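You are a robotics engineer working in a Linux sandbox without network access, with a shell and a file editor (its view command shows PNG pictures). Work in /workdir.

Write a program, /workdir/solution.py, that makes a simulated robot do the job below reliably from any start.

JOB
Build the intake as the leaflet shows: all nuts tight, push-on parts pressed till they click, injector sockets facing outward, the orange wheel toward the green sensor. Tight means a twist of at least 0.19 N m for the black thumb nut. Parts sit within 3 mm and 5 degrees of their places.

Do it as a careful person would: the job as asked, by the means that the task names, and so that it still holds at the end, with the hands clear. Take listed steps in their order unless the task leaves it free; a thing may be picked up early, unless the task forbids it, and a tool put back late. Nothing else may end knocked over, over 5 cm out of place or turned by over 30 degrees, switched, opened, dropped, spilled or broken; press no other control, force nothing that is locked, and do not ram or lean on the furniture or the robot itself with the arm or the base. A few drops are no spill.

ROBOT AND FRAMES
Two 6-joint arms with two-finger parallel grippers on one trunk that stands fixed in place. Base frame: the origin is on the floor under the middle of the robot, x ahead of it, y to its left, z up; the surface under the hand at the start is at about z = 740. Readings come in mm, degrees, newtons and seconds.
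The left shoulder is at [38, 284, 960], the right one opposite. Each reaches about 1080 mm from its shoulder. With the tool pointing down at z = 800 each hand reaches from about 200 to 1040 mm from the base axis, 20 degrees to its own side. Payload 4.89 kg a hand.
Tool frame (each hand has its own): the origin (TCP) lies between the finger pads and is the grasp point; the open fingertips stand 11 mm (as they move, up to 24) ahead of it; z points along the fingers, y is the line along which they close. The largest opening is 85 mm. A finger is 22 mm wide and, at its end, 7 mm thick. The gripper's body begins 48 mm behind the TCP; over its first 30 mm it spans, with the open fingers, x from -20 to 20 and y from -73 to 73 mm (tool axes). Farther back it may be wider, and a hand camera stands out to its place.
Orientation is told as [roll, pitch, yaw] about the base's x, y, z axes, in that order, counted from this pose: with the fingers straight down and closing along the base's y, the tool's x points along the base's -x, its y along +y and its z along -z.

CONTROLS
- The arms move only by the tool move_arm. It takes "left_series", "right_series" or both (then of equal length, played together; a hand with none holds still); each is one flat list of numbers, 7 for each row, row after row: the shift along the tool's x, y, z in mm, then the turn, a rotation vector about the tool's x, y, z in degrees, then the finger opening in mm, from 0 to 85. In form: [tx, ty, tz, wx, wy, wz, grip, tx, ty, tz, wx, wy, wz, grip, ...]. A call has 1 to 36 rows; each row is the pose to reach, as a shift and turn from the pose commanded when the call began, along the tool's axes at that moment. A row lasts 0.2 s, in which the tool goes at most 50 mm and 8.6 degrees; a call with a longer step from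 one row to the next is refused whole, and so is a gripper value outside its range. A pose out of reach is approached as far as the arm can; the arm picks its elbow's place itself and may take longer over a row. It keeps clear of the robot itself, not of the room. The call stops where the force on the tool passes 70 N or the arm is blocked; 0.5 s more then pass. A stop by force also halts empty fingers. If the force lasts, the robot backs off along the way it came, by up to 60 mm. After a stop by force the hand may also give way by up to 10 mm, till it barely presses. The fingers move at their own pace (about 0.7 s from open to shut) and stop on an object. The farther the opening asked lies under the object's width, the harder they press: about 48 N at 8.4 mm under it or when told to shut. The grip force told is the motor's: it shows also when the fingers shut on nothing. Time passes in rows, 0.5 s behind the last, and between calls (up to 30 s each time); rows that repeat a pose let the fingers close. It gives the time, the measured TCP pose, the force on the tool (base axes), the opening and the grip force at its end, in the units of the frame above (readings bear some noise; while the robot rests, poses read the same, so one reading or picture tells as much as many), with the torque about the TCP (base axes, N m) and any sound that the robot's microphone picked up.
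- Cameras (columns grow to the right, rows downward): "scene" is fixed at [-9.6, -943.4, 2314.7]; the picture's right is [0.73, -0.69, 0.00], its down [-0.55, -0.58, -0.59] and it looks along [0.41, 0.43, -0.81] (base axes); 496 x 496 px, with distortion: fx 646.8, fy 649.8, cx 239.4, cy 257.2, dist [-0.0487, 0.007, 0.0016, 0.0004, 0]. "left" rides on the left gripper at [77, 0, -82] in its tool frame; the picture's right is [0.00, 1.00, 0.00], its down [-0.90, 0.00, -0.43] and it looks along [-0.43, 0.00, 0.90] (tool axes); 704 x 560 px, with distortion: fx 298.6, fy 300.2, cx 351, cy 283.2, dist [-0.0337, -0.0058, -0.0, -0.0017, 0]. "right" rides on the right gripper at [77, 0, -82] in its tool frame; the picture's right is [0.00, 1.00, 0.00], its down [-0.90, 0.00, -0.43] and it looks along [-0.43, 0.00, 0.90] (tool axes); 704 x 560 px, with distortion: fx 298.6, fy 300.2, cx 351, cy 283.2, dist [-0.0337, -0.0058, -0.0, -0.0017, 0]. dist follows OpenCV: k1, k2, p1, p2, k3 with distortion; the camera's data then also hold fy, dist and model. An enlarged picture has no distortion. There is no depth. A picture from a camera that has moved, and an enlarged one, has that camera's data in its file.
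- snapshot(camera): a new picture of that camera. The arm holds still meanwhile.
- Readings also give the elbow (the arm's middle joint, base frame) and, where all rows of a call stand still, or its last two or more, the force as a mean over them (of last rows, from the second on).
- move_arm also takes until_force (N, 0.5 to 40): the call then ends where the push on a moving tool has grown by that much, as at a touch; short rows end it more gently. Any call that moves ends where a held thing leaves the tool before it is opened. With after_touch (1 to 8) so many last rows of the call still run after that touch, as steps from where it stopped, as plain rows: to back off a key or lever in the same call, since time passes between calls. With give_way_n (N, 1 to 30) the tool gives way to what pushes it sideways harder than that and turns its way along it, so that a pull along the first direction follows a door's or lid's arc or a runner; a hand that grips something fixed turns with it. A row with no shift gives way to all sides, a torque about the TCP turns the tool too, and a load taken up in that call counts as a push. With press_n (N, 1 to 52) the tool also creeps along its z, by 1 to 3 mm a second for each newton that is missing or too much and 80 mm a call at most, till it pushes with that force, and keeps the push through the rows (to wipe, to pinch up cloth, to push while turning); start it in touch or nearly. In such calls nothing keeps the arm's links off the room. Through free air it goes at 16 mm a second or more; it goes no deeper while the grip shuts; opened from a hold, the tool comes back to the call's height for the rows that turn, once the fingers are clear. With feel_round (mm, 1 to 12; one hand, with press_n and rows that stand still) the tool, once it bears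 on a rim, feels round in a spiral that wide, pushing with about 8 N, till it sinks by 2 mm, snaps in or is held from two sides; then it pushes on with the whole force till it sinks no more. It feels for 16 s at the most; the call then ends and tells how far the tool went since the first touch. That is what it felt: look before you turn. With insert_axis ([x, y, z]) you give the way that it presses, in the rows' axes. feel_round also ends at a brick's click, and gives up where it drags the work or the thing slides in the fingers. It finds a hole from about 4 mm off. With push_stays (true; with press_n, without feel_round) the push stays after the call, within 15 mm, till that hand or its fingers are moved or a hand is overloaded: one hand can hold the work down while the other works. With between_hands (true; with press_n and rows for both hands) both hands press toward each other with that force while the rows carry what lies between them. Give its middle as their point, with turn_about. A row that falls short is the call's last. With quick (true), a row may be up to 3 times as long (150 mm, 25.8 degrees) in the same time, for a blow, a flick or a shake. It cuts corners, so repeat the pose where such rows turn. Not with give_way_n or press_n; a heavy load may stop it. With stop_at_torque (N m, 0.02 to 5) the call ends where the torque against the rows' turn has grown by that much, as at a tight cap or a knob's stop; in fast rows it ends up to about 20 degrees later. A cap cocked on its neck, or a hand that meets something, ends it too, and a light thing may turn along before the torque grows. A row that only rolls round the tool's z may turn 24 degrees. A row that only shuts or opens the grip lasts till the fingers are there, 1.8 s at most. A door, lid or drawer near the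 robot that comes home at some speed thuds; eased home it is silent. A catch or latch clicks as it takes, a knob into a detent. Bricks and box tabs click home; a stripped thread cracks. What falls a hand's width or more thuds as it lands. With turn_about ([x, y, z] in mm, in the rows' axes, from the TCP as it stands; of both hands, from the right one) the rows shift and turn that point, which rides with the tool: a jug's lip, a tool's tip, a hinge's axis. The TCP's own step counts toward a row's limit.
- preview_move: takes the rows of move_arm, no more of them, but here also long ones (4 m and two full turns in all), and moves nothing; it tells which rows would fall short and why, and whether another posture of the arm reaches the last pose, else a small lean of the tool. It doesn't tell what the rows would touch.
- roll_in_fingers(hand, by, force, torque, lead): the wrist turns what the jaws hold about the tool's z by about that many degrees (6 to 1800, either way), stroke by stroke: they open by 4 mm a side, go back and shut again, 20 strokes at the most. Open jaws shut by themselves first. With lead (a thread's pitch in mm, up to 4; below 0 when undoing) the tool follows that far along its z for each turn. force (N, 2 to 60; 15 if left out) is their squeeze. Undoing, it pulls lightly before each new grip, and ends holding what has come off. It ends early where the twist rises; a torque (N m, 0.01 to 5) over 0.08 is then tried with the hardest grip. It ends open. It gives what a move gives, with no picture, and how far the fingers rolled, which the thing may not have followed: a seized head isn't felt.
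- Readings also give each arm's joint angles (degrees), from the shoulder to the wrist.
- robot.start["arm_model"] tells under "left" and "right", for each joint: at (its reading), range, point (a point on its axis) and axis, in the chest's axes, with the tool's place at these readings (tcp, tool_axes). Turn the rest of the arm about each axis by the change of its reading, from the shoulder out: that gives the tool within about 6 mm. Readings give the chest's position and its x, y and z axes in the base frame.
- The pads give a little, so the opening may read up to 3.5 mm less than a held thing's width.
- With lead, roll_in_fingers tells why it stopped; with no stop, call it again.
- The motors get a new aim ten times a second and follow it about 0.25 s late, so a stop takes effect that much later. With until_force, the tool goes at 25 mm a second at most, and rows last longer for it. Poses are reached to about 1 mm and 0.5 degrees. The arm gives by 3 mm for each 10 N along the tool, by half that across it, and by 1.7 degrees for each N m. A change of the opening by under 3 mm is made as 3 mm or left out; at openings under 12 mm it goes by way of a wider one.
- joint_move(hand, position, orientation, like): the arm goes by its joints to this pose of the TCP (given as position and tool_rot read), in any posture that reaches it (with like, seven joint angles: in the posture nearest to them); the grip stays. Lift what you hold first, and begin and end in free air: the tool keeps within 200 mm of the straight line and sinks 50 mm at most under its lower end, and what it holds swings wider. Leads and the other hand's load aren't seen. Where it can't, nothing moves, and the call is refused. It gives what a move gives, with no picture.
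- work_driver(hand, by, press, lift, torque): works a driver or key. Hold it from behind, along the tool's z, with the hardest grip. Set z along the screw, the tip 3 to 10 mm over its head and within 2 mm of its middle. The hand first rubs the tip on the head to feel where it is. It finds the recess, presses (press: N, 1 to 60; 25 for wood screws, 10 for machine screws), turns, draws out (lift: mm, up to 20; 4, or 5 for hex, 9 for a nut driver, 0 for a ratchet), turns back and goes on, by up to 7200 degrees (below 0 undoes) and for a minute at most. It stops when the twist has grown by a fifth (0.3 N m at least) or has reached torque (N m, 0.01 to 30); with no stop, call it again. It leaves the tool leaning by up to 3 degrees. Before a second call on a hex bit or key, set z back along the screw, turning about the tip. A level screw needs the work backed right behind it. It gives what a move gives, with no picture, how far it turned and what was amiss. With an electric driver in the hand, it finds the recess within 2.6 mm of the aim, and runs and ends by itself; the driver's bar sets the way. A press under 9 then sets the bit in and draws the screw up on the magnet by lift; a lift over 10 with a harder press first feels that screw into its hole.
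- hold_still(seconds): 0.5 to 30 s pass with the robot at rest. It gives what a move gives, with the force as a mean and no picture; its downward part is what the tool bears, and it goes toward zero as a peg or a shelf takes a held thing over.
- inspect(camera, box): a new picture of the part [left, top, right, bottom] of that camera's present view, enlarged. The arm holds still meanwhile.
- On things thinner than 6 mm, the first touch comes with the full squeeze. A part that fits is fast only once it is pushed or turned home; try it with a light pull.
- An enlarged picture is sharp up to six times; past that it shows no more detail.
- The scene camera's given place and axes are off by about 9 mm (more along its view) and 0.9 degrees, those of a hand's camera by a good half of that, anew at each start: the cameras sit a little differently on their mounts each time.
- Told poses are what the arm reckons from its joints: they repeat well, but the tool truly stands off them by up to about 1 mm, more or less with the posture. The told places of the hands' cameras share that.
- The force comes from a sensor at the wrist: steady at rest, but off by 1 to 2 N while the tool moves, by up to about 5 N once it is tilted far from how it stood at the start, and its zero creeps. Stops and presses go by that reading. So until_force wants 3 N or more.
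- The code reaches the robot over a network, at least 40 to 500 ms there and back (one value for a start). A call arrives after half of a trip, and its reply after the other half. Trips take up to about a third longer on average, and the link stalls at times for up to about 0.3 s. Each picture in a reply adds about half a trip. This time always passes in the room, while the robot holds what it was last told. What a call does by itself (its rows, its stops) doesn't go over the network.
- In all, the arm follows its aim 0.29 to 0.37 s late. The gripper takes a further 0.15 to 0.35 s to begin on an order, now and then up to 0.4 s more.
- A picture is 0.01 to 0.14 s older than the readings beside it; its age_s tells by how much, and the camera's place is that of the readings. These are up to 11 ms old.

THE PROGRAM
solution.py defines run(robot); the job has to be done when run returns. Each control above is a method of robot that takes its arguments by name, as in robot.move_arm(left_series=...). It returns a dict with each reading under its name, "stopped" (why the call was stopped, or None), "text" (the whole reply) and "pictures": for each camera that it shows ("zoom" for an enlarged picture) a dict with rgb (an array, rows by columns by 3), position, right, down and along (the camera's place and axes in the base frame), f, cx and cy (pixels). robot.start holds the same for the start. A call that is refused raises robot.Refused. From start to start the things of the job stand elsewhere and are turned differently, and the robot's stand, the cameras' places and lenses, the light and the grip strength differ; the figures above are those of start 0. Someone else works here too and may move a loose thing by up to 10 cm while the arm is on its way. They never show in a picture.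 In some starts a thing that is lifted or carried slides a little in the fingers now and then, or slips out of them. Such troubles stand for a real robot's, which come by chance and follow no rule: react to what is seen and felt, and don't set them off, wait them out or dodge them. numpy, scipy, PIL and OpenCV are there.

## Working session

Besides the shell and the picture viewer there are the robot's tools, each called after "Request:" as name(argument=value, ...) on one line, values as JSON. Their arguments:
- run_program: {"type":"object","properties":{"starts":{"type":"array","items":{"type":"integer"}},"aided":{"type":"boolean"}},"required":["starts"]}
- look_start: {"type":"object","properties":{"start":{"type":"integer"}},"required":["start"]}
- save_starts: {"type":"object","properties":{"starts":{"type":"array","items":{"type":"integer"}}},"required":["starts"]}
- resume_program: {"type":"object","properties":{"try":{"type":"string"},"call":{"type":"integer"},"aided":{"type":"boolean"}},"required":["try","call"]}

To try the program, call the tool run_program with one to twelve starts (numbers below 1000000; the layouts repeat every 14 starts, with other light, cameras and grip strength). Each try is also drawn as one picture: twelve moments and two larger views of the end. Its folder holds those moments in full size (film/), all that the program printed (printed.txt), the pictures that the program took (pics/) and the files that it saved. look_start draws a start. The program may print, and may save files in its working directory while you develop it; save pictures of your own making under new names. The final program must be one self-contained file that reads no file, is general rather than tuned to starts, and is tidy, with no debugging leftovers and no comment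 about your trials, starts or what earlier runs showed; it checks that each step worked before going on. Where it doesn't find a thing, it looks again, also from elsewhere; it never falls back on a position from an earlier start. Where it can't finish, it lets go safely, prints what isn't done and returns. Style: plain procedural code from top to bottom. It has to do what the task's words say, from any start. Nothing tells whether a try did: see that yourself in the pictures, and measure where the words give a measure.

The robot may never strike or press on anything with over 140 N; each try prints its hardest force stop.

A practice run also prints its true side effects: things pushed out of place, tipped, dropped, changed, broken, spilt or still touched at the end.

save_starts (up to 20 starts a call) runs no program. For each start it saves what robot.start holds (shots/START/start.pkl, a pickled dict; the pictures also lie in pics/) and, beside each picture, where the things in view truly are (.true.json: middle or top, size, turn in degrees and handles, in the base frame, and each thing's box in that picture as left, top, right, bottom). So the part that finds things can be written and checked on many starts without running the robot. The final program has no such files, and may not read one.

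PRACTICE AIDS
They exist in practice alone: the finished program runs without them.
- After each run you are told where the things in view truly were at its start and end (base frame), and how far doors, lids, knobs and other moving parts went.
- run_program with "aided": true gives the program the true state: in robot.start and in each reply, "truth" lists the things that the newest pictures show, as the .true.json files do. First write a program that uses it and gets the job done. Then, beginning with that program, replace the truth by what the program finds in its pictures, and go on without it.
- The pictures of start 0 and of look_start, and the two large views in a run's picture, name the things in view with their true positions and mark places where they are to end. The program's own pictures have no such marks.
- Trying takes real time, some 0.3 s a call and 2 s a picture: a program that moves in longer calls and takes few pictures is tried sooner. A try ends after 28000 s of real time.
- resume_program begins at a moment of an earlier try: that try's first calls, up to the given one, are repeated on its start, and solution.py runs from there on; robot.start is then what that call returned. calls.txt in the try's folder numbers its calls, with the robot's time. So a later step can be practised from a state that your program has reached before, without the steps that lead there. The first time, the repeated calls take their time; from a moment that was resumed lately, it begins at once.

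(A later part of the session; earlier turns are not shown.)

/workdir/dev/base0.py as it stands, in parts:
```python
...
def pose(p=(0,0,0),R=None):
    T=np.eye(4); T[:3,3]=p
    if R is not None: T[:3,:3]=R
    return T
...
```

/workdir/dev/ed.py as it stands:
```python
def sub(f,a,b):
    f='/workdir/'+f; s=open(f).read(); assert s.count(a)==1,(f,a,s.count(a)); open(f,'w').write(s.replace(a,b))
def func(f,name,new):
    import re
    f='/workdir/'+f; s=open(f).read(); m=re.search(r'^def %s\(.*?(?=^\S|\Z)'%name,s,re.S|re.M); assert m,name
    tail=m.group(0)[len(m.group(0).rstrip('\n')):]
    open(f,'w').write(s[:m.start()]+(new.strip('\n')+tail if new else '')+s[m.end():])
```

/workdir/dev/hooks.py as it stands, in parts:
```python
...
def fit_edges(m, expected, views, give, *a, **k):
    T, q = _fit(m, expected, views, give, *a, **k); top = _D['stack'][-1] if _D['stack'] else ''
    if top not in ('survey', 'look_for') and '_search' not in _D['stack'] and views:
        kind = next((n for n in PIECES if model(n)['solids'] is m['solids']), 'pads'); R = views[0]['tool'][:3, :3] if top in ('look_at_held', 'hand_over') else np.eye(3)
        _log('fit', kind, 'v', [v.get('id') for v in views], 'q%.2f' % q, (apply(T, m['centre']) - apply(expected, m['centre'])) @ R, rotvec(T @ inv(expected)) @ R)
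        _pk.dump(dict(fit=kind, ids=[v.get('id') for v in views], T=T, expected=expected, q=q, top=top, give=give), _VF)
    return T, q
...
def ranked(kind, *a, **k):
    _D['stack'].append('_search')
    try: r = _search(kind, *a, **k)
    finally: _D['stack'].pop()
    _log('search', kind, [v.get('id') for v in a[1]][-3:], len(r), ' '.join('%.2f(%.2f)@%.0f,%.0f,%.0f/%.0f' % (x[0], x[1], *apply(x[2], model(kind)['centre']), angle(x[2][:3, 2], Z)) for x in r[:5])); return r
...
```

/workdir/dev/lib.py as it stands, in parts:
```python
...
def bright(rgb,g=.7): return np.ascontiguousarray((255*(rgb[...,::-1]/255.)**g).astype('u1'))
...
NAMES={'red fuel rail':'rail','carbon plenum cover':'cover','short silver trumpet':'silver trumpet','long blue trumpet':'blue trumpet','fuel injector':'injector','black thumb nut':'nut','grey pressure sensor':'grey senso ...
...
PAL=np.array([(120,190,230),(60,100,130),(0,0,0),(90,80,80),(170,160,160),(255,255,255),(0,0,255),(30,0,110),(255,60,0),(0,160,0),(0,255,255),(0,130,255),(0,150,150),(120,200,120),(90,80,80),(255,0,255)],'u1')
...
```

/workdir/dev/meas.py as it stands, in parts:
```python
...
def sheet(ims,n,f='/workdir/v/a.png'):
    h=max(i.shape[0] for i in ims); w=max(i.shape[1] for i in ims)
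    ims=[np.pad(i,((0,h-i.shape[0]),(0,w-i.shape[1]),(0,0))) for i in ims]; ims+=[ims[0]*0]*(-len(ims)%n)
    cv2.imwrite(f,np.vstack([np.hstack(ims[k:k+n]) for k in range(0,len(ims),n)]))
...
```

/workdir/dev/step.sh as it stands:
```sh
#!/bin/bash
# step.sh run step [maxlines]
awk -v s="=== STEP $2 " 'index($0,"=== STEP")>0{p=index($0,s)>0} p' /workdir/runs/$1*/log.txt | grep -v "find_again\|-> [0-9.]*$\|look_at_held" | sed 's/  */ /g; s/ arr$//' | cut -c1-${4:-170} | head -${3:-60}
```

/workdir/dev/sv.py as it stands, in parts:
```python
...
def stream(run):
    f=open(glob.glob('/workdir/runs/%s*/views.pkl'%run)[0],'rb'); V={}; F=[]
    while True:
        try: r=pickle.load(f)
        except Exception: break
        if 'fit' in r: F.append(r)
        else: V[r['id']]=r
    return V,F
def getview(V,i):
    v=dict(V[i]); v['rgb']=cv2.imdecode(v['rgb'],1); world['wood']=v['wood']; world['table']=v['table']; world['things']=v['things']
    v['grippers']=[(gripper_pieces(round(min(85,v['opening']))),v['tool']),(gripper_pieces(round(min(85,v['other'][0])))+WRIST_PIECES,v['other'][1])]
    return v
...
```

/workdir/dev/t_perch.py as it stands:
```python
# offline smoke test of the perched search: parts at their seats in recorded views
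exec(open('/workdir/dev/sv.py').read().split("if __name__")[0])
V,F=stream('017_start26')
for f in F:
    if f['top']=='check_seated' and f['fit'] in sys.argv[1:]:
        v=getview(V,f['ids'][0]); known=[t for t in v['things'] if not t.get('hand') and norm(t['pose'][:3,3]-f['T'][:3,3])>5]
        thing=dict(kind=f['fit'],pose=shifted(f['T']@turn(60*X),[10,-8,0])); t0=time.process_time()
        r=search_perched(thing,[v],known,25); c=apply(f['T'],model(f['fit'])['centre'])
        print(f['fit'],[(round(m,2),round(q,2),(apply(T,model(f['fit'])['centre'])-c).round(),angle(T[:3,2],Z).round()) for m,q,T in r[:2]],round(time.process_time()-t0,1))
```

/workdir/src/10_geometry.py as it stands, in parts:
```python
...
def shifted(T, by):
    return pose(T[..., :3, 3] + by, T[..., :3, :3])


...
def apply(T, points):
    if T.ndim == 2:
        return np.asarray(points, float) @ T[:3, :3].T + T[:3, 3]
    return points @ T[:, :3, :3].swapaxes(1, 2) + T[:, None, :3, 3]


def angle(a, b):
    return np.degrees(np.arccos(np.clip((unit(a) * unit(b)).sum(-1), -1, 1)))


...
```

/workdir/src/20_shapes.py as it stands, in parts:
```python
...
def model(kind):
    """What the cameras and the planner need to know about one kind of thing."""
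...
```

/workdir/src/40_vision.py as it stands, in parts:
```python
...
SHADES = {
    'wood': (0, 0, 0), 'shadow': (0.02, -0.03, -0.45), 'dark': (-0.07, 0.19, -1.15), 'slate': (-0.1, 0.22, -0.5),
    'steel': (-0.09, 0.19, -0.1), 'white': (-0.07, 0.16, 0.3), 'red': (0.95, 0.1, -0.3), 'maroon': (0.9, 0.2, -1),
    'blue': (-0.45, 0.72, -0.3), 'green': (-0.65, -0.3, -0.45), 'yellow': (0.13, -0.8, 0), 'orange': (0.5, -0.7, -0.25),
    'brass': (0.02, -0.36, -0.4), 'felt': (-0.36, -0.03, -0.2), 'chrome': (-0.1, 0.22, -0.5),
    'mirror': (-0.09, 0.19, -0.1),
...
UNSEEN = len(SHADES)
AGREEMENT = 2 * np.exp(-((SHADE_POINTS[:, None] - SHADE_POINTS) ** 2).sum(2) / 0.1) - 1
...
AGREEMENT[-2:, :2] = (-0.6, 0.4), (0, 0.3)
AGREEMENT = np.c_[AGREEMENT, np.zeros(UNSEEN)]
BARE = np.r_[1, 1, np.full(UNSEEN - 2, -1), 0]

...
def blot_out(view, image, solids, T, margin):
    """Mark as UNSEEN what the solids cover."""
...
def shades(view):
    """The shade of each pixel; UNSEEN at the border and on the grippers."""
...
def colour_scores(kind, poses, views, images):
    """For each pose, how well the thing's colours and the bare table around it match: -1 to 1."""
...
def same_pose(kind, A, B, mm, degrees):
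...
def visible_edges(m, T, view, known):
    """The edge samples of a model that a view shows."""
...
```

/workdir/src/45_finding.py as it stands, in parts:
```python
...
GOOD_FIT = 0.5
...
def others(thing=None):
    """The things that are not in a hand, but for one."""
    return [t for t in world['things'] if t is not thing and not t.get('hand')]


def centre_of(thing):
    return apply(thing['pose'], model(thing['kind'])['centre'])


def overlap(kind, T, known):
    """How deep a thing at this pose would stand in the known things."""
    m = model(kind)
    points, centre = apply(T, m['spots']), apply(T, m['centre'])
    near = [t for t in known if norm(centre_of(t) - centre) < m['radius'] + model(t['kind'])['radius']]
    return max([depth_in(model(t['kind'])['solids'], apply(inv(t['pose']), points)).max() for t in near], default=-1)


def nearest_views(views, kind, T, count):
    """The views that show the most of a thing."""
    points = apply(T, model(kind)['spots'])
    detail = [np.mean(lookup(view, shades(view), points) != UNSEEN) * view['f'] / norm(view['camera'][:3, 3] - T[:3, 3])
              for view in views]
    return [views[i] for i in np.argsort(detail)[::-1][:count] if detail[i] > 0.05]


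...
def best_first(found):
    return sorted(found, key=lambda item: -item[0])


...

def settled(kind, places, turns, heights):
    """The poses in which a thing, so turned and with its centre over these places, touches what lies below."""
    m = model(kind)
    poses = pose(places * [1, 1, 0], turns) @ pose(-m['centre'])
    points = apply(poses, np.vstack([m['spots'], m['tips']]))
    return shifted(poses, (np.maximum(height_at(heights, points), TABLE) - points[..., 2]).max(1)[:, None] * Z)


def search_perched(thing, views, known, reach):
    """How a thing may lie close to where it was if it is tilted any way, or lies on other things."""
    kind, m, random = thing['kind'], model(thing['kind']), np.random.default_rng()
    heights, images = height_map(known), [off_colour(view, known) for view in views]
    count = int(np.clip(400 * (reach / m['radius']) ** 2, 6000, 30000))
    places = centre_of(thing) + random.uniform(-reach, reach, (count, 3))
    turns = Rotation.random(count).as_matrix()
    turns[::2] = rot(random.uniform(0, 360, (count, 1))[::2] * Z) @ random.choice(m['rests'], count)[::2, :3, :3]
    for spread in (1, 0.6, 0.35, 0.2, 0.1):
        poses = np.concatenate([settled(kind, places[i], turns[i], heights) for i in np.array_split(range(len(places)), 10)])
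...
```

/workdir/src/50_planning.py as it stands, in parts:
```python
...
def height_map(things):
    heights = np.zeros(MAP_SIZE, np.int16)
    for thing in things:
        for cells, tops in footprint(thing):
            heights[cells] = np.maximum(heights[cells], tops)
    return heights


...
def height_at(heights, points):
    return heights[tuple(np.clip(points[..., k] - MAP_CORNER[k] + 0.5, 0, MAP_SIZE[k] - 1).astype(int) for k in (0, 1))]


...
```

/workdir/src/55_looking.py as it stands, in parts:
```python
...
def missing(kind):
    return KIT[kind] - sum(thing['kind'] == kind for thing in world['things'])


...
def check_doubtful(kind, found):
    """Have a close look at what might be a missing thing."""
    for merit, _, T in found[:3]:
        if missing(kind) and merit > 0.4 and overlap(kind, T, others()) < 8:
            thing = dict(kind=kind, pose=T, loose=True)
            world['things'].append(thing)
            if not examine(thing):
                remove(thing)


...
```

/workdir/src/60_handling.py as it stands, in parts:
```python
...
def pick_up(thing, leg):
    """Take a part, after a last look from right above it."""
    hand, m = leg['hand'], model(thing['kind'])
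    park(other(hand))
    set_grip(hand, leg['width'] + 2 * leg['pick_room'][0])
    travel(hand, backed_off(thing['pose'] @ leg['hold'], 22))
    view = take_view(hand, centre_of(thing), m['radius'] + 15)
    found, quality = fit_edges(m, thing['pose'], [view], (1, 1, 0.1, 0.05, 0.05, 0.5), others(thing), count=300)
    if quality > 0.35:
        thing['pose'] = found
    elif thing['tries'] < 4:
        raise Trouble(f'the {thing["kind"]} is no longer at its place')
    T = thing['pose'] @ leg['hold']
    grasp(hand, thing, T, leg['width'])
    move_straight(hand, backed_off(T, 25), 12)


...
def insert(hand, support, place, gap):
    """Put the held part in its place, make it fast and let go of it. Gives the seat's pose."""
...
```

```bash
cd /workdir && for s in "29 1" "29 2" "29 5" "29 14" "35 10" "35 16"; do set -- $s; echo "#### $s"; dev/step.sh 020_start$1 $2 400 190 | grep -v "route_for\|-> leg\| fit \|\] 0 $" | sed -n '/DROP/,$p' | head -22; done
```

```text
#### 29 1
 94 252.0 DROP injector over [-128.5 -128.4 107.3]
 95 254.3 TROUBLE the injector slipped out
 95 254.3 lose injector[ 702. -311. 853.]
 96 256.4 === STEP 1 injector cpu 83
 96 256.4 look_for injector
 100 266.1 search_perched injector[ 702. -311. 853.] (dict,dict) n21 130
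 100 266.1 search injector [98, 100] 13 0.92(0.39)@699,-263,757/81 0.90(0.33)@755,-401,789/132 0.85(0.27)@697,-291,770/90 0.77(0.28)@706,-279,761/48 0.71(0.33)@706,-279,775/103
 100 266.1 check_doubtful injector n6
 100 266.1 examine injector[ 699. -263. 757.]
 107 283.8 search_perched injector[ 699. -263. 757.] (dict,dict) n21 25
 107 283.8 search injector [103, 107] 13 1.39(0.70)@704,-260,758/90 1.35(0.69)@704,-260,758/90 0.96(0.34)@706,-264,766/136 0.86(0.41)@699,-264,758/78 0.80(0.27)@706,-278,759/70
 107 283.8 -> True
 108 294.7 examine injector[ 704. -260. 758.] leg[right w10 (6, 4, 0) last=False cost5.5]
 114 302.6 search injector [111, 114] 1 0.55(0.38)@700,-262,754/56
 114 302.6 search injector [113] 4 0.28(0.32)@691,-269,749/97 0.23(0.35)@692,-262,749/96 0.17(0.30)@685,-252,748/88 0.04(0.28)@685,-262,751/81
 114 302.6 search_perched injector[ 704. -260. 758.] (dict,dict) n21 25
 114 302.6 search injector [111, 114] 13 1.45(0.84)@704,-259,758/90 1.43(0.84)@704,-259,758/90 1.40(0.83)@704,-259,758/90 1.02(0.43)@705,-261,761/112 0.89(0.28)@724,-242,772/156
 114 302.6 -> True
 114 302.6 pick_up injector[ 704. -259. 758.] leg[right w10 (6, 4, 0) last=False cost5.5]
 116 316.1 grasp right injector[ 704. -259. 758.] [ 680. -269.4 778.8]l0 10.00
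 118 321.4 grip 0 -> 10.0 force 54.5
 119 323.1 put_down right [634.8 27. 748.5]l90 6
#### 29 2
 188 478.6 DROP injector over [-117.6 -38.3 98.2]
 189 481.1 TROUBLE the injector slipped out
 189 481.1 lose injector[ 695. -186. 853.]
 190 483.1 === STEP 2 injector cpu 112
 190 483.1 look_for injector
 196 499.6 search injector [194, 196] 3 0.85(0.38)@670,-197,753/70 0.77(0.35)@680,-196,755/67 0.67(0.25)@677,-193,752/71
 197 504.4 examine injector[ 670. -197. 753.] leg[left w17 (6, 4, 0) last=True H cost4.3]
 202 515.9 search injector [202] 12 0.62(0.55)@668,-197,753/69 0.59(0.29)@672,-202,766/0 0.57(0.42)@669,-197,753/75 0.54(0.42)@669,-197,754/80 0.49(0.22)@678,-199,752/74
 205 522.6 search injector [202, 205] 18 1.08(0.66)@675,-196,754/86 0.70(0.29)@674,-197,752/62 0.68(0.32)@670,-197,753/73 0.63(0.27)@678,-206,755/66 0.62(0.26)@674,-199,766/0
 205 522.6 -> True
 205 522.6 TROUBLE the injector cannot be taken from where it lies
 205 522.6 === STEP 2 injector cpu 128
 206 543.2 examine injector[ 675. -196. 754.] leg[left w52 (2.5, 1.2, 3) last=False cost15.8]
 209 545.3 search injector [209] 19 0.99(0.39)@673,-197,753/69 0.87(0.35)@675,-208,753/72 0.80(0.45)@677,-201,749/93 0.79(0.49)@677,-203,748/91 0.71(0.50)@680,-213,748/91
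 209 545.3 search injector [208] 17 0.95(0.47)@671,-197,753/64 0.89(0.53)@676,-201,749/92 0.89(0.40)@676,-208,752/74 0.83(0.42)@671,-197,753/76 0.71(0.25)@681,-183,766/0
 212 555.2 search injector [209, 212] 18 0.71(0.29)@672,-197,753/69 0.65(0.30)@673,-197,753/70 0.63(0.29)@672,-196,753/70 0.60(0.25)@674,-195,766/0 0.52(0.20)@681,-184,766/0
 212 555.2 search injector [211] 17 0.55(0.40)@674,-192,751/77 0.54(0.44)@679,-202,750/81 0.54(0.44)@681,-193,751/100 0.53(0.26)@678,-198,752/74 0.50(0.28)@657,-199,766/0
 212 555.2 search_perched injector[ 673. -197. 753.] (dict,dict) n21 25
 212 555.2 search injector [209, 212] 13 1.45(0.87)@675,-196,754/88 1.32(0.81)@674,-194,754/88 0.68(0.30)@687,-190,754/80 0.66(0.24)@685,-200,755/100 0.65(0.27)@690,-202,759/109
 215 574.2 search injector [209, 212, 215] 12 0.74(0.28)@670,-197,753/72 0.58(0.31)@672,-197,753/70 0.55(0.22)@673,-197,753/69 0.44(0.20)@682,-193,750/80 0.36(0.20)@677,-198,749/84
 215 574.2 search injector [214] 19 0.89(0.43)@675,-196,753/59 0.76(0.38)@668,-189,751/77 0.65(0.43)@678,-196,749/97 0.64(0.24)@686,-192,766/0 0.64(0.23)@688,-204,766/0
 215 574.2 search_perched injector[ 675. -196. 754.] (dict,dict,dict) n21 25
#### 29 5
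 361 944.1 DROP nut over [-110. 175.9 72.2]
 362 946.7 TROUBLE the nut slipped out
 362 946.7 lose nut[696. 4. 820.]
 363 948.7 === STEP 5 nut cpu 228
 363 948.7 look_for nut
 368 965.3 search nut [366, 368] 5 0.92(0.37)@493,114,752/89 0.89(0.48)@575,109,748/0 0.80(0.33)@579,112,752/90 0.68(0.30)@577,110,752/91 0.44(0.23)@501,160,752/90
 369 971.1 examine nut[627. 166. 748.] leg[left w23 (6, 4, 0) last=True cost3.9]
 372 974.8 search nut [372] 10 1.59(0.80)@628,168,748/0 1.58(0.79)@628,168,748/0 1.26(0.39)@629,168,752/90 1.25(0.45)@629,167,748/180 1.23(0.39)@628,169,752/90
 372 974.8 -> True
 372 974.8 pick_up nut[628. 168. 748.] leg[left w23 (6, 4, 0) last=True cost3.9]
 374 979.7 grasp left nut[628. 168. 747.] [627.7 168.2 767.7]l0 23.20
 376 985.1 grip 0 -> 23.2 force 53.9
 377 986.8 insert left base[ 773. -170. 786.] [-106. 64. 87.]l180 6
 377 986.8 line_up left base[ 773. -170. 786.] [-106. 64. 87.]l180 True
 380 991.9 start_thread left [ 702.4 -105.8 853.7]l0
 381 994.5 . [-0. 0.2 12.6] F [ 1.2 0. -0.2] M [0.0, 0.17, 0.0] w 23.2
 382 996.1 . [-0.3 0.1 5.8] F [0.4 0.4 1.3] M [0.02, 0.08, 0.01] w 23.2
 383 1001.6 . [-0.6 0.1 5.3] F [0.7 0.5 3. ] M [-0.05, 0.11, 0.03] w 23.2
 384 1003.2 . [-0.7 0.2 5.3] F [ 0.1 0.9 -1.4] M [-0.11, 0.11, -0.01] w 23.2
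 385 1004.4 . [-0.6 0.2 5.3] F [-2.7 2. -0.2] M [-0.28, 0.13, 0.01] w 23.2
 385 1004.4 -> True
 385 1004.4 tighten left [ 702.4 -105.8 853.7]l0
#### 29 14
1029 3150.1 DROP grey sensor over [-16.6 132.6 132. ]
1030 3152.7 REPLY move_arm {'heard': 'thud'}
1030 3152.7 TROUBLE the grey sensor slipped out
1030 3152.7 lose grey sensor[788. -39. 884.]
1031 3155.0 === STEP 14 grey sensor cpu 539
1031 3155.0 look_for grey sensor
1036 3170.0 search grey sensor [1034, 1036] 5 1.21(0.61)@896,91,751/88 1.19(0.55)@889,96,750/91 0.90(0.38)@885,93,754/92 0.35(0.13)@1193,30,750/89 0.31(0.09)@1195,24,754/90
1037 3174.7 examine grey sensor[896. 91. 751.] leg[left w28 (6, 4, 0) last=False cost4.0]
1040 3177.8 search grey sensor [1040] 5 1.54(0.76)@889,96,750/89 1.48(0.72)@889,96,750/90 0.98(0.50)@896,92,751/88 0.81(0.40)@884,95,754/91 0.59(0.25)@885,95,754/90
1040 3177.8 -> True
1040 3177.8 pick_up grey sensor[889. 97. 750.] leg[right w28 (6, 4, 0) last=False cost11.9]
1044 3194.7 grasp right grey sensor[889. 96. 750.] [878.2 101.9 762.6]l51 28
1046 3200.4 grip 0 -> 28.1 force 53.7
1047 3202.2 put_down right [ 560. -215. 740.]l180 6
1057 3225.7 examine grey sensor[ 559. -215. 753.] leg[right w28 (6, 4, 0) last=True cost3.6]
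1060 3229.2 search grey sensor [1060] 5 1.64(0.85)@559,-215,753/0 1.62(0.84)@559,-215,753/0 0.98(0.35)@559,-217,753/0 0.97(0.32)@557,-216,753/0 0.36(0.27)@562,-223,754/90
1060 3229.2 -> True
1060 3229.2 pick_up grey sensor[ 559. -215. 753.] leg[right w28 (6, 4, 0) last=True cost3.6]
1062 3233.2 grasp right grey sensor[ 559. -216. 752.] [ 559. -215.7 767.3]l0 28
1064 3238.5 grip 0 -> 28.1 force 53.9
1065 3240.3 insert right cover[ 807. -170. 831.] [ 0. 82. 45.]l180 6
1065 3240.3 line_up right cover[ 807. -170. 831.] [ 0. 82. 45.]l180 True
#### 35 10
 857 2509.4 DROP silver trumpet over [-105.3 157.7 94.2]
 858 2511.9 TROUBLE the silver trumpet slipped out
 858 2511.9 lose silver trumpet[704. 84. 851.]
 859 2514.4 === STEP 10 silver trumpet cpu 363
 859 2514.4 look_for silver trumpet
 864 2530.6 search silver trumpet [862, 864] 5 1.25(0.45)@661,83,763/83 0.99(0.28)@666,87,762/81 0.62(0.28)@658,91,762/80 0.50(0.23)@644,110,762/81 -0.36(0.27)@982,-19,762/80
 865 2537.2 examine silver trumpet[661. 83. 763.] leg[left w50 (2.5, 1.2, 3) last=False cost11.9]
 868 2542.8 search silver trumpet [868] 6 1.18(0.51)@661,84,762/81 0.88(0.25)@666,80,758/180 0.86(0.32)@661,92,758/0 0.81(0.22)@670,85,762/81 0.65(0.16)@661,83,762/81
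 868 2542.8 -> True
 868 2542.8 pick_up silver trumpet[661. 85. 762.] leg[left w50 (4, 2.5, 1) last=False cost9.6]
 871 2549.9 grasp left silver trumpet[661. 84. 762.] [661.4 111.1 774.2]l50 50
 873 2555.5 grip 0 -> 48.3 force 43.4
 874 2557.4 put_down left [560. 285. 740.]l180 6
 884 2580.3 examine silver trumpet[560. 285. 758.] leg[right w50 (6, 4, 0) last=True cost4.5]
 889 2592.7 search silver trumpet [889] 6 1.51(0.86)@559,285,758/0 1.49(0.85)@559,285,758/0 0.93(0.36)@564,290,758/180 0.85(0.26)@561,289,762/80 0.69(0.22)@559,280,762/80
 889 2592.7 -> True
 889 2592.7 pick_up silver trumpet[559. 285. 758.] leg[right w50 (6, 4, 0) last=True cost4.5]
 891 2597.9 grasp right silver trumpet[559. 285. 758.] [559.1 284.8 784.7]l0 50
 893 2603.7 grip 0 -> 49.8 force 43.4
 894 2605.5 insert right base[773. -70. 785.] [ 0. -96. 38.5]l180 6
 894 2605.5 line_up right base[773. -70. 785.] [ 0. -96. 38.5]l180 True
 898 2615.4 press right [ 806.4 -167.3 822.7]l0 14
#### 35 16
1297 3806.6 DROP restrictor over [ 10.3 -192.1 107.6]
1298 3809.1 TROUBLE the restrictor slipped out
1298 3809.1 lose restrictor[ 810. -255. 876.]
1299 3811.6 === STEP 16 restrictor cpu 435
1299 3811.6 look_for restrictor
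1303 3822.6 search restrictor [1301, 1303] 5 1.27(0.59)@921,-444,764/91 1.26(0.58)@921,-444,764/91 0.75(0.26)@912,-436,771/0 -0.24(0.28)@994,-105,764/91 -0.42(0.03)@1106,-276,764/91
1304 3827.8 examine restrictor[ 921. -444. 764.] leg[right w47 (6, 4, 0) last=False cost13.2]
1306 3833.8 search filter [1306] 2 1.22(0.48)@852,-352,767/0 -0.28(0.10)@937,-366,767/0
1307 3833.8 search restrictor [1307] 4 1.56(0.72)@921,-443,764/91 1.56(0.72)@921,-443,764/91 0.84(0.22)@921,-443,765/90 0.84(0.24)@921,-443,765/89
1307 3833.8 -> True
1307 3833.8 pick_up restrictor[ 921. -443. 764.] leg[right w47 (6, 4, 0) last=False cost13.3]
1309 3839.2 grasp right restrictor[ 921. -443. 764.] [ 926.5 -467.7 771.3]l41 47
1311 3845.0 grip 0 -> 46.0 force 44.2
1312 3846.8 put_down right [ 560. -215. 740.]l180 6
1321 3870.2 examine restrictor[ 560. -215. 771.] leg[right w47 (6, 4, 0) last=True cost3.6]
1324 3874.6 search restrictor [1324] 5 1.47(0.73)@559,-215,771/0 1.43(0.70)@559,-215,771/0 0.95(0.31)@556,-216,771/180 0.58(0.21)@559,-216,764/91 0.45(0.20)@555,-216,764/91
1324 3874.6 -> True
1324 3874.6 pick_up restrictor[ 559. -215. 771.] leg[right w47 (6, 4, 0) last=True cost3.6]
1326 3879.4 grasp right restrictor[ 559. -215. 771.] [ 558.5 -215.3 800.3]l0 47
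1328 3885.1 grip 0 -> 46.0 force 44.4
1329 3886.9 insert right cover[807. -69. 830.] [ 0. 0. 48.]l180 6
1329 3886.9 line_up right cover[807. -69. 830.] [ 0. 0. 48.]l180 True
```

```bash
cd /workdir && cat > dev/t_perch2.py <<'P'
exec(open('/workdir/dev/sv.py').read().split("if __name__")[0])
if len(sys.argv)>1: exec(open(sys.argv[1]).read())
V,F=stream('020_start29')
def true_centre(i,name,near):
    c=[t for t in V[i]['truth']['things'] if NAMES.get(t['name'])==name] if isinstance(V[i]['truth'],dict) else [t for t in V[i]['truth'] if NAMES.get(t['name'])==name]
    return min((np.array(t['centre']) for t in c),key=lambda p:norm(p-near)) if c else None
cases=[('blue trumpet',[510,512],130,(720,-212,899)),('blue trumpet',[515,518],25,(800,-225,819)),('blue trumpet',[526,529],25,(800,-215,810)),('blue trumpet',[538,541,545],25,(795,-216,816)),('blue trumpet',[550,553],25,(793,-212,823)),
 ('injector',[98,100],130,(702,-311,853)),('injector',[103,107],25,(699,-263,757)),('injector',[209,212],25,(673,-197,753)),('injector',[194,196],130,(695,-186,853)),('filter',[1319,1321],130,(836,-590,834))]
TR={'filter':(751,-542,767)}
for kind,ids,reach,at in cases:
    views=[getview(V,i) for i in ids]; at=np.array(at,float)
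    known=[t for t in views[-1]['things'] if not t.get('hand') and not (t['kind']==kind and t['loose'] and norm(centre_of(t)-at)<25)]
    thing=dict(kind=kind,pose=pose(at-model(kind)['centre'])); c=TR.get(kind) or true_centre(ids[0],kind,at*[1,1,0]+[0,0,770])
    out=[]; t0=time.process_time()
    for rep in range(2):
        r=search_perched(thing,views,known,reach)
        out.append(' '.join('%.2f(%.2f)d%.0f/%.0f'%(m,q,norm(apply(T,model(kind)['centre'])-c),angle(T[:3,2],Z)) for m,q,T in r[:2]))
    print(kind,ids,c,' | '.join(out),round((time.process_time()-t0)/2,1),flush=True)
P
python dev/t_perch2.py
```

```text
blue trumpet [510, 512] [ 800. -210.  802.] 0.95(0.28)d15/58 0.91(0.27)d95/62 | 0.99(0.26)d18/58 0.92(0.31)d15/77 4.4
blue trumpet [515, 518] [ 800. -210.  802.] 1.15(0.30)d20/83 1.15(0.27)d12/103 | 1.16(0.31)d15/111 1.10(0.36)d17/44 4.5
blue trumpet [526, 529] [ 800. -210.  802.] 1.24(0.33)d19/57 1.21(0.33)d31/75 | 1.23(0.32)d17/129 1.23(0.37)d27/131 4.6
blue trumpet [538, 541, 545] [ 800. -210.  802.] 1.14(0.32)d21/69 0.96(0.34)d19/48 | 1.17(0.33)d19/137 1.03(0.31)d10/52 6.6
blue trumpet [550, 553] [ 800. -210.  802.] 1.17(0.28)d19/89 1.12(0.31)d23/116 | 1.12(0.31)d24/110 1.03(0.30)d16/68 5.1
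injector [98, 100] [ 705. -259.  758.] 1.09(0.57)d1/90 1.00(0.44)d6/108 | 0.96(0.39)d8/73 0.87(0.37)d8/73 4.7
injector [103, 107] [ 705. -259.  758.] 1.42(0.71)d1/90 1.38(0.68)d1/91 | 1.40(0.70)d1/90 1.34(0.70)d1/90 4.9
injector [209, 212] [ 675. -196.  754.] 1.46(0.87)d0/88 0.73(0.20)d17/86 | 1.34(0.84)d1/88 0.75(0.37)d4/106 5.3
injector [194, 196] [ 675. -196.  754.] 0.79(0.25)d98/89 0.73(0.28)d90/154 | 0.83(0.37)d7/104 0.79(0.36)d5/87 4.9
filter [1319, 1321] (751, -542, 767) 1.29(0.50)d1/179 1.13(0.39)d4/161 | 1.29(0.52)d0/176 1.12(0.40)d5/161 4.2
```

```bash
cd /workdir && cat > dev/p1.py <<'P'
def off_colour(view, known, kind):
    seen = shades(view)
    image = np.where((AGREEMENT[model(kind)['colours']] > 0).any(0)[seen] | (seen == UNSEEN), seen, 0).astype(np.uint8)
    for colour, agreement in zip(SHADES, AGREEMENT):
        covered = np.zeros_like(image)
        for thing in known:
            blot_out(view, covered, [p for p in model(thing['kind'])['solids'] if p['colour'] == colour], thing['pose'], 1)
        image[(covered == UNSEEN) & (agreement[image] > 0.3)] = UNSEEN
    return image

def search_perched(thing, views, known, reach):
    kind, m, random = thing['kind'], model(thing['kind']), np.random.default_rng()
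    heights, images = height_map(known), [off_colour(view, known, kind) for view in views]
    count = int(np.clip(400 * (reach / m['radius']) ** 2, 6000, 30000))
    places = centre_of(thing) + random.uniform(-reach, reach, (count, 3))
    turns = Rotation.random(count).as_matrix()
    turns[::2] = rot(random.uniform(0, 360, (count, 1))[::2] * Z) @ random.choice(m['rests'], count)[::2, :3, :3]
    poses = np.concatenate([settled(kind, places[i], turns[i], heights) for i in np.array_split(range(len(places)), 10)])
    for spread in (1, 0.8, 0.6, 0.45, 0.3, 0.2, 0.1, 0):
        scores = colour_scores(kind, poses, views, images)
        kept = []
        while len(kept) < (80 if spread else 12) and scores.max() > -1:
            kept.append(poses[scores.argmax()])
            rivals = same_pose(kind, np.array(kept), kept[-1], m['radius'], 181).sum() >= (20 if spread else 6)
            scores[same_pose(kind, poses, kept[-1], *((m['radius'], 181) if rivals else (m['radius'] / 3, 30)))] = -1
        moves = random.normal(0, spread, (2, 40, len(kept), 3)) * (np.arange(40) > 0)[:, None, None]
        kept = np.array(kept)
        centres = apply(kept, m['centre'][None])[:, 0]
        poses = (pose(centres + moves[0] * m['radius'] / 4, rot(25 * moves[1].reshape(-1, 3)).reshape(40, -1, 3, 3)) @ pose(-centres) @ kept).reshape(-1, 4, 4)
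        poses = poses[apply(poses, m['tips'])[..., 2].min(1) > TABLE - 3]
    return ranked(kind, [thing['pose'], *kept], views, images, known, fit_perched)
P
python dev/t_perch2.py dev/p1.py
```

```text
blue trumpet [510, 512] [ 800. -210.  802.] 0.98(0.44)d17/36 0.76(0.33)d38/152 | 0.82(0.36)d49/158 0.78(0.40)d15/30 4.5
blue trumpet [515, 518] [ 800. -210.  802.] 1.05(0.38)d14/141 0.97(0.71)d1/47 | 0.92(0.70)d1/47 0.91(0.45)d53/136 5.3
blue trumpet [526, 529] [ 800. -210.  802.] 1.13(0.41)d15/139 1.07(0.41)d10/58 | 1.04(0.50)d5/53 0.92(0.38)d37/150 4.8
blue trumpet [538, 541, 545] [ 800. -210.  802.] 0.98(0.34)d19/142 0.93(0.39)d6/53 | 1.19(0.61)d1/47 1.09(0.37)d11/143 7.2
blue trumpet [550, 553] [ 800. -210.  802.] 1.02(0.35)d11/94 0.82(0.57)d2/48 | 1.04(0.37)d11/47 0.82(0.63)d1/47 4.8
injector [98, 100] [ 705. -259.  758.] 0.77(0.31)d130/163 0.71(0.27)d19/97 | 0.96(0.33)d57/127 0.82(0.24)d161/157 4.6
injector [103, 107] [ 705. -259.  758.] 1.34(0.71)d1/90 1.19(0.51)d1/83 | 1.42(0.71)d1/90 1.40(0.69)d1/90 5.2
injector [209, 212] [ 675. -196.  754.] 1.33(0.82)d2/88 0.58(0.22)d17/81 | 0.60(0.35)d13/100 0.58(0.22)d17/76 5.4
injector [194, 196] [ 675. -196.  754.] 0.74(0.29)d88/138 0.73(0.27)d91/126 | 0.87(0.23)d104/128 0.78(0.22)d107/114 4.9
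filter [1319, 1321] (751, -542, 767) 1.27(0.52)d1/176 1.26(0.52)d0/176 | 1.28(0.52)d0/176 1.24(0.50)d1/179 3.8
```

```bash
cd /workdir && cat > dev/p2.py <<'P'
exec(open('/workdir/dev/p1.py').read())
def fit_perched(kind, T, views, known, shift):
    m = model(kind)
    for size in (1.6*shift, shift/1.4, max(0.7, shift / 3)):
        give = [size] * 3 + [min(12, 120 * size / m['radius'])] * 3
        T, quality = fit_edges(m, T, views, give, known, count=2500, tolerance=max(0.5, size / 2.5))
    return T, quality
def ranked(kind, guesses, views, images, known, fit=fit_resting):
    found = []
    for T in guesses:
        best = nearest_views(views, kind, T, 3)
        if best:
            T, quality = fit(kind, T, best, known, 2 + model(kind)['radius'] / 35)
            score = colour_scores(kind, T[None], views, images)[0]
            found.append((score + 2*quality - .5 - np.clip(overlap(kind, T, known) - 3, 0, 10) / 40, quality, T))
    return best_first(found)
P
python dev/t_perch2.py dev/p2.py
```

```text
blue trumpet [510, 512] [ 800. -210.  802.] 1.21(0.62)d1/47 0.84(0.46)d16/37 | 1.21(0.61)d1/47 1.10(0.60)d1/47 5.8
blue trumpet [515, 518] [ 800. -210.  802.] 1.46(0.70)d1/47 0.89(0.46)d54/140 | 1.47(0.69)d1/47 0.88(0.46)d53/138 6.8
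blue trumpet [526, 529] [ 800. -210.  802.] 1.44(0.67)d1/47 1.32(0.62)d2/47 | 1.58(0.67)d1/47 1.47(0.67)d1/48 6.9
blue trumpet [538, 541, 545] [ 800. -210.  802.] 1.46(0.61)d1/47 1.45(0.61)d1/47 | 1.51(0.61)d1/47 0.91(0.37)d11/143 10.0
blue trumpet [550, 553] [ 800. -210.  802.] 1.55(0.65)d1/47 1.54(0.64)d1/47 | 1.58(0.65)d1/47 1.55(0.64)d1/47 6.8
injector [98, 100] [ 705. -259.  758.] 1.14(0.56)d1/90 0.80(0.33)d164/129 | 0.96(0.51)d4/90 0.75(0.36)d163/152 6.6
injector [103, 107] [ 705. -259.  758.] 1.62(0.70)d1/90 1.62(0.71)d1/90 | 1.62(0.71)d1/90 1.62(0.71)d1/90 7.3
injector [209, 212] [ 675. -196.  754.] 1.72(0.84)d1/88 0.57(0.33)d7/71 | 1.83(0.87)d0/88 0.34(0.24)d12/110 7.4
injector [194, 196] [ 675. -196.  754.] 0.48(0.27)d95/135 0.46(0.20)d109/117 | 0.83(0.49)d7/90 0.52(0.27)d91/107 6.4
filter [1319, 1321] (751, -542, 767) 1.33(0.52)d0/176 1.31(0.51)d1/176 | 1.30(0.50)d1/179 1.28(0.50)d1/179 4.7
```

```bash
cd /workdir && python - <<'P'
import sys; sys.path.insert(0,'dev')
from ed import *
func('src/40_vision.py','off_colour','''def colours_of(kind, view, known):
    """The shades of a view that a thing may show, but not where a known thing has them; all else counts as wood."""
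    seen = shades(view)
    image = seen * (AGREEMENT[model(kind)['colours']] >= 0).any(0)[seen]
    for colour, agreement in zip(SHADES, AGREEMENT):
        covered = np.zeros_like(image)
        for thing in known:
            blot_out(view, covered, [p for p in model(thing['kind'])['solids'] if p['colour'] == colour], thing['pose'], 1)
        image[(covered == UNSEEN) & (agreement[image] > 0.3)] = UNSEEN
    return image
''')
func('src/45_finding.py','fit_perched','''def fit_perched(kind, T, views, known, shift):
    """Fit a thing that may be tilted any way, at any height."""
    m = model(kind)
    for size in np.maximum(0.7, shift * np.array([1.6, 0.7, 0.3])):
        give = [size] * 3 + [min(12, 120 * size / m['radius'])] * 3
        T, quality = fit_edges(m, T, views, give, known, count=2500, tolerance=max(0.5, size / 2.5))
    return T, quality
''')
func('src/45_finding.py','ranked','''def ranked(kind, guesses, views, images, known, perched=False):
    """Fit guessed poses by their edges. Gives (merit, share of edges matched, pose) for each, the likeliest first."""
    found = []
    for T in guesses:
        best = nearest_views(views, kind, T, 3)
        if best:
            T, quality = (fit_perched if perched else fit_resting)(kind, T, best, known, 2 + model(kind)['radius'] / 35)
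            depth = np.clip(overlap(kind, T, known) - 3, 0, 10)
            doubt = depth / 40 + max(0, GOOD_FIT - quality) if perched else depth / 10
            found.append((colour_scores(kind, T[None], views, images)[0] + quality - doubt, quality, T))
    return best_first(found)
''')
func('src/45_finding.py','settled','''def settled(kind, places, turns, heights):
    """The poses in which a thing, so turned and with its centre over these places, touches what lies below."""
    m = model(kind)
    poses = pose(places * [1, 1, 0], turns) @ pose(-m['centre'])
    points = apply(poses, np.vstack([m['spots'], m['tips']]))
    return shifted(poses, (np.maximum(height_at(heights, points), TABLE) - points[..., 2]).max(1)[:, None] * Z)


def best_apart(kind, poses, scores, count, per_place):
    """The poses that score best among those that differ clearly."""
    kept, scores, radius = [], scores.copy(), model(kind)['radius']
    while len(kept) < count and scores.max() > -1:
        kept.append(poses[scores.argmax()])
        crowded = same_pose(kind, np.array(kept), kept[-1], radius, 181).sum() >= per_place
        scores[same_pose(kind, poses, kept[-1], *((radius, 181) if crowded else (radius / 3, 30)))] = -1
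    return np.array(kept)
''')
func('src/45_finding.py','search_perched','''def search_perched(thing, views, known, reach):
    """How a thing may lie close to where it was if it is tilted any way, or lies on other things."""
    kind, m, random = thing['kind'], model(thing['kind']), np.random.default_rng()
    heights, images = height_map(known), [colours_of(kind, view, known) for view in views]
    count = int(np.clip(400 * (reach / m['radius']) ** 2, 6000, 30000))
    places = centre_of(thing) + random.uniform(-reach, reach, (count, 3))
    turns = Rotation.random(count).as_matrix()
    turns[::2] = rot(random.uniform(0, 360, (count, 1))[::2] * Z) @ random.choice(m['rests'], count)[::2, :3, :3]
    poses = np.concatenate([settled(kind, places[i], turns[i], heights) for i in np.array_split(range(count), 10)])
    for spread in (1, 0.8, 0.6, 0.45, 0.3, 0.2, 0.1):
        kept = best_apart(kind, poses, colour_scores(kind, poses, views, images), 80, 20)
        poses = np.repeat(kept, 40, axis=0)
        centres, moves = (poses @ np.r_[m['centre'], 1])[:, :3], random.normal(0, spread, (2, len(poses), 3))
        poses = pose(centres + moves[0] * m['radius'] / 4, rot(25 * moves[1])) @ pose(-centres) @ poses
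        poses = np.concatenate([kept, poses[apply(poses, m['tips'])[..., 2].min(1) > TABLE - 3]])
    guesses = best_apart(kind, poses, colour_scores(kind, poses, views, images), 12, 6)
    return ranked(kind, [thing['pose'], *guesses], views, images, known, perched=True)
''')
sub('src/55_looking.py',"if missing(kind) and merit > 0.4 and overlap(kind, T, others()) < 8:","if missing(kind) and merit > 0.4:")
sub('src/60_handling.py',"elif thing['tries'] < 4:","elif thing['tries'] < 4 and len(visible_edges(m, thing['pose'], view, others(thing))) > 50:")
P
python dev/t_perch2.py
```

```text
blue trumpet [510, 512] [ 800. -210.  802.] 1.13(0.61)d1/47 1.05(0.60)d1/47 | 1.06(0.60)d1/47 0.59(0.37)d12/73 5.3
blue trumpet [515, 518] [ 800. -210.  802.] 1.28(0.70)d1/47 1.27(0.70)d1/47 | 1.23(0.56)d3/53 1.22(0.71)d1/47 6.7
blue trumpet [526, 529] [ 800. -210.  802.] 1.28(0.67)d1/47 1.20(0.61)d2/47 | 1.30(0.67)d1/47 1.20(0.61)d2/47 6.8
blue trumpet [538, 541, 545] [ 800. -210.  802.] 1.38(0.61)d1/47 1.37(0.61)d1/47 | 1.36(0.61)d1/47 1.36(0.61)d1/47 9.8
blue trumpet [550, 553] [ 800. -210.  802.] 1.43(0.64)d2/47 1.39(0.65)d1/47 | 1.43(0.64)d1/47 1.40(0.64)d1/47 6.7
injector [98, 100] [ 705. -259.  758.] 1.07(0.56)d1/90 0.74(0.34)d23/110 | 0.85(0.34)d160/136 0.69(0.31)d19/95 6.2
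injector [103, 107] [ 705. -259.  758.] 1.41(0.70)d1/90 0.75(0.34)d47/137 | 1.42(0.71)d1/90 0.64(0.41)d2/157 7.5
injector [209, 212] [ 675. -196.  754.] 0.31(0.26)d24/114 0.21(0.25)d17/120 | 0.51(0.46)d3/90 0.33(0.26)d19/63 7.6
injector [194, 196] [ 675. -196.  754.] 0.67(0.42)d8/92 0.62(0.31)d97/127 | 0.26(0.24)d119/127 0.26(0.35)d2/150 6.4
filter [1319, 1321] (751, -542, 767) 1.34(0.53)d0/176 1.29(0.52)d0/176 | 1.32(0.50)d1/179 1.31(0.50)d1/179 6.2
```

```bash
cd /workdir && cat > /tmp/t.py <<'P'
exec(open('/workdir/dev/sv.py').read().split("if __name__")[0])
V,F=stream('020_start29')
ims=[]
for i in (209,212,98,194):
    v=getview(V,i); known=[t for t in v['things'] if not t.get('hand') and not (t['kind']=='injector' and t['loose'] and norm(centre_of(t)-(673,-197,753))<25)]
    PAL2=np.vstack([PAL[:15],[(200,200,200),(255,0,255)]])
    ims+=[cv2.resize(bright(v['rgb']),(480,380)),cv2.resize(PAL2[colours_of('injector',v,known)].astype('u1'),(480,380),interpolation=0)]
sheet(ims,4)
P
python /tmp/t.py
```

```text
(no output)
```

View /workdir/v/a.png

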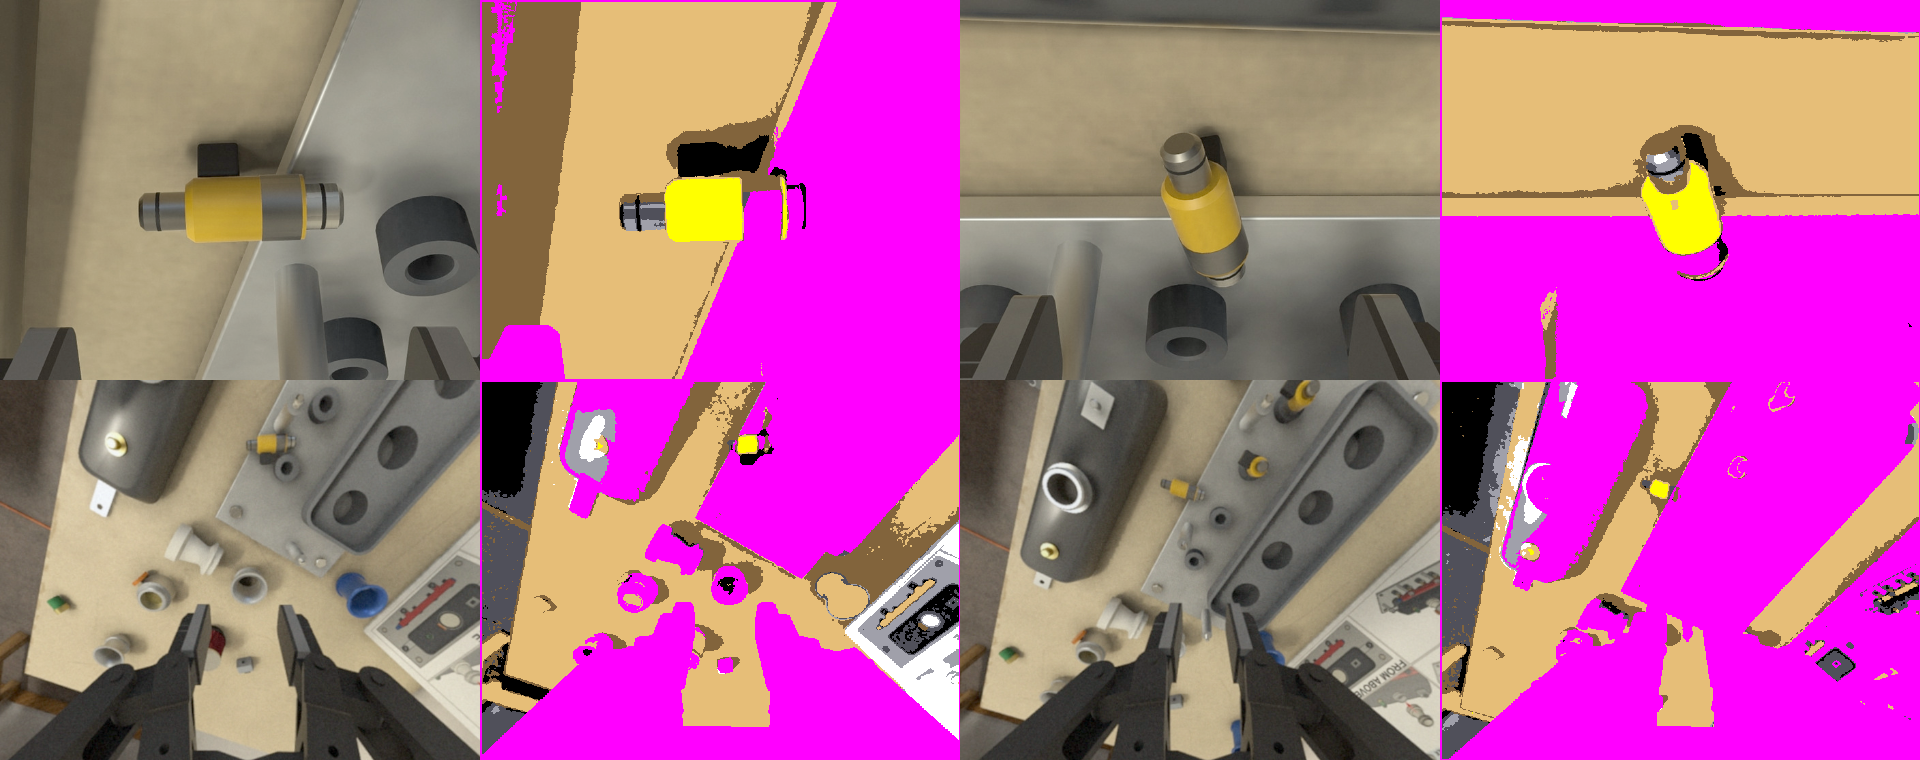

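```bash
cd /workdir && python - <<'P'
import sys; sys.path.insert(0,'dev')
from ed import *
func('src/40_vision.py','colours_of','''def discounted(view, known):
    """The shades of a view, marked where they are those of a known thing at its place."""
    image, seen = shades(view).copy(), shades(view)
    for colour, agreement in zip(SHADES, AGREEMENT):
        covered = np.zeros_like(image)
        for thing in known:
            blot_out(view, covered, [p for p in model(thing['kind'])['solids'] if p['colour'] == colour], thing['pose'], 1)
        marked = (covered == UNSEEN) & (agreement[seen] > 0.3)
        image[marked] = seen[marked] + UNSEEN + 1
    return image
''')
sub('src/40_vision.py','''AGREEMENT = np.c_[AGREEMENT, np.zeros(UNSEEN)]
BARE = np.r_[1, 1, np.full(UNSEEN - 2, -1), 0]''','''# After the shades come UNSEEN, and the shades once more for pixels that a known thing accounts for.
AGREEMENT = np.c_[AGREEMENT, np.zeros(UNSEEN), np.minimum(AGREEMENT, 0.2)]
BARE = np.r_[1, 1, np.full(UNSEEN - 2, -1), 0, np.ones(UNSEEN)]''')
sub('src/45_finding.py','colours_of(kind, view, known)','discounted(view, known)')
P
python dev/t_perch2.py; python dev/t_perch.py nut 'silver trumpet' 'grey sensor' 'green sensor' restrictor throttle
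```

```text
blue trumpet [510, 512] [ 800. -210.  802.] 1.04(0.60)d1/47 1.03(0.60)d1/47 | 1.07(0.60)d1/47 1.01(0.61)d1/47 5.0
blue trumpet [515, 518] [ 800. -210.  802.] 1.29(0.71)d1/47 1.28(0.71)d1/47 | 1.24(0.70)d1/47 1.16(0.70)d1/47 6.5
blue trumpet [526, 529] [ 800. -210.  802.] 1.32(0.67)d1/47 1.27(0.67)d1/47 | 1.30(0.67)d1/47 1.28(0.68)d1/47 6.6
blue trumpet [538, 541, 545] [ 800. -210.  802.] 1.42(0.61)d1/47 1.42(0.61)d1/47 | 1.40(0.60)d1/47 1.34(0.61)d1/47 9.6
blue trumpet [550, 553] [ 800. -210.  802.] 1.42(0.65)d1/47 0.89(0.55)d43/26 | 1.39(0.65)d1/47 1.39(0.64)d1/47 6.8
injector [98, 100] [ 705. -259.  758.] 1.09(0.56)d1/90 1.09(0.56)d1/90 | 1.09(0.56)d1/90 0.77(0.40)d10/106 5.7
injector [103, 107] [ 705. -259.  758.] 1.38(0.71)d1/90 1.37(0.71)d1/90 | 1.38(0.71)d1/90 1.38(0.71)d1/90 6.9
injector [209, 212] [ 675. -196.  754.] 1.44(0.87)d0/88 1.44(0.87)d0/88 | 1.44(0.87)d0/88 1.38(0.84)d1/88 6.9
injector [194, 196] [ 675. -196.  754.] 1.09(0.55)d3/89 1.01(0.54)d4/89 | 0.86(0.52)d6/83 0.67(0.41)d10/93 6.0
filter [1319, 1321] (751, -542, 767) 1.31(0.50)d1/179 1.30(0.51)d1/179 | 1.32(0.52)d0/176 1.27(0.52)d0/176 5.5
nut [(np.float64(1.05), np.float64(0.45), array([ -2., -19., -27.]), np.float64(30.0)), (np.float64(0.96), np.float64(0.42), array([ -3., -27., -36.]), np.float64(58.0))] 4.2
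nut [(np.float64(1.16), np.float64(0.57), array([ -7., -36., -58.]), np.float64(92.0)), (np.float64(1.16), np.float64(0.78), array([ -7., -14., -29.]), np.float64(89.0))] 3.3
silver trumpet [(np.float64(0.72), np.float64(0.46), array([ 2.,  2., 28.]), np.float64(175.0)), (np.float64(0.7), np.float64(0.46), array([ 7.,  9., 13.]), np.float64(54.0))] 3.8
silver trumpet [(np.float64(1.02), np.float64(0.68), array([ 15., -11.,  49.]), np.float64(53.0)), (np.float64(0.77), np.float64(0.47), array([-2.,  0.,  7.]), np.float64(133.0))] 3.8
nut [(np.float64(1.55), np.float64(0.77), array([-0.,  0.,  0.]), np.float64(1.0)), (np.float64(1.55), np.float64(0.76), array([-0.,  0.,  1.]), np.float64(1.0))] 4.0
nut [(np.float64(1.4), np.float64(0.61), array([ 0., -1.,  3.]), np.float64(175.0)), (np.float64(1.4), np.float64(0.61), array([ 1., -1.,  2.]), np.float64(174.0))] 4.1
grey sensor [(np.float64(1.05), np.float64(0.75), array([-18.,   1.,  26.]), np.float64(129.0)), (np.float64(1.02), np.float64(0.65), array([-10.,  -8.,   9.]), np.float64(88.0))] 4.3
green sensor [(np.float64(1.6), np.float64(0.96), array([-0.,  0.,  0.]), np.float64(0.0)), (np.float64(1.6), np.float64(0.96), array([ 0., -0., -0.]), np.float64(0.0))] 4.0
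restrictor [(np.float64(1.38), np.float64(0.82), array([-0., -0.,  0.]), np.float64(0.0)), (np.float64(0.86), np.float64(0.56), array([ 37.,  17., -31.]), np.float64(139.0))] 3.7
throttle [(np.float64(0.9), np.float64(0.5), array([ 26., -43., -41.]), np.float64(114.0)), (np.float64(0.62), np.float64(0.53), array([ 16., -43., -20.]), np.float64(114.0))] 4.2
```

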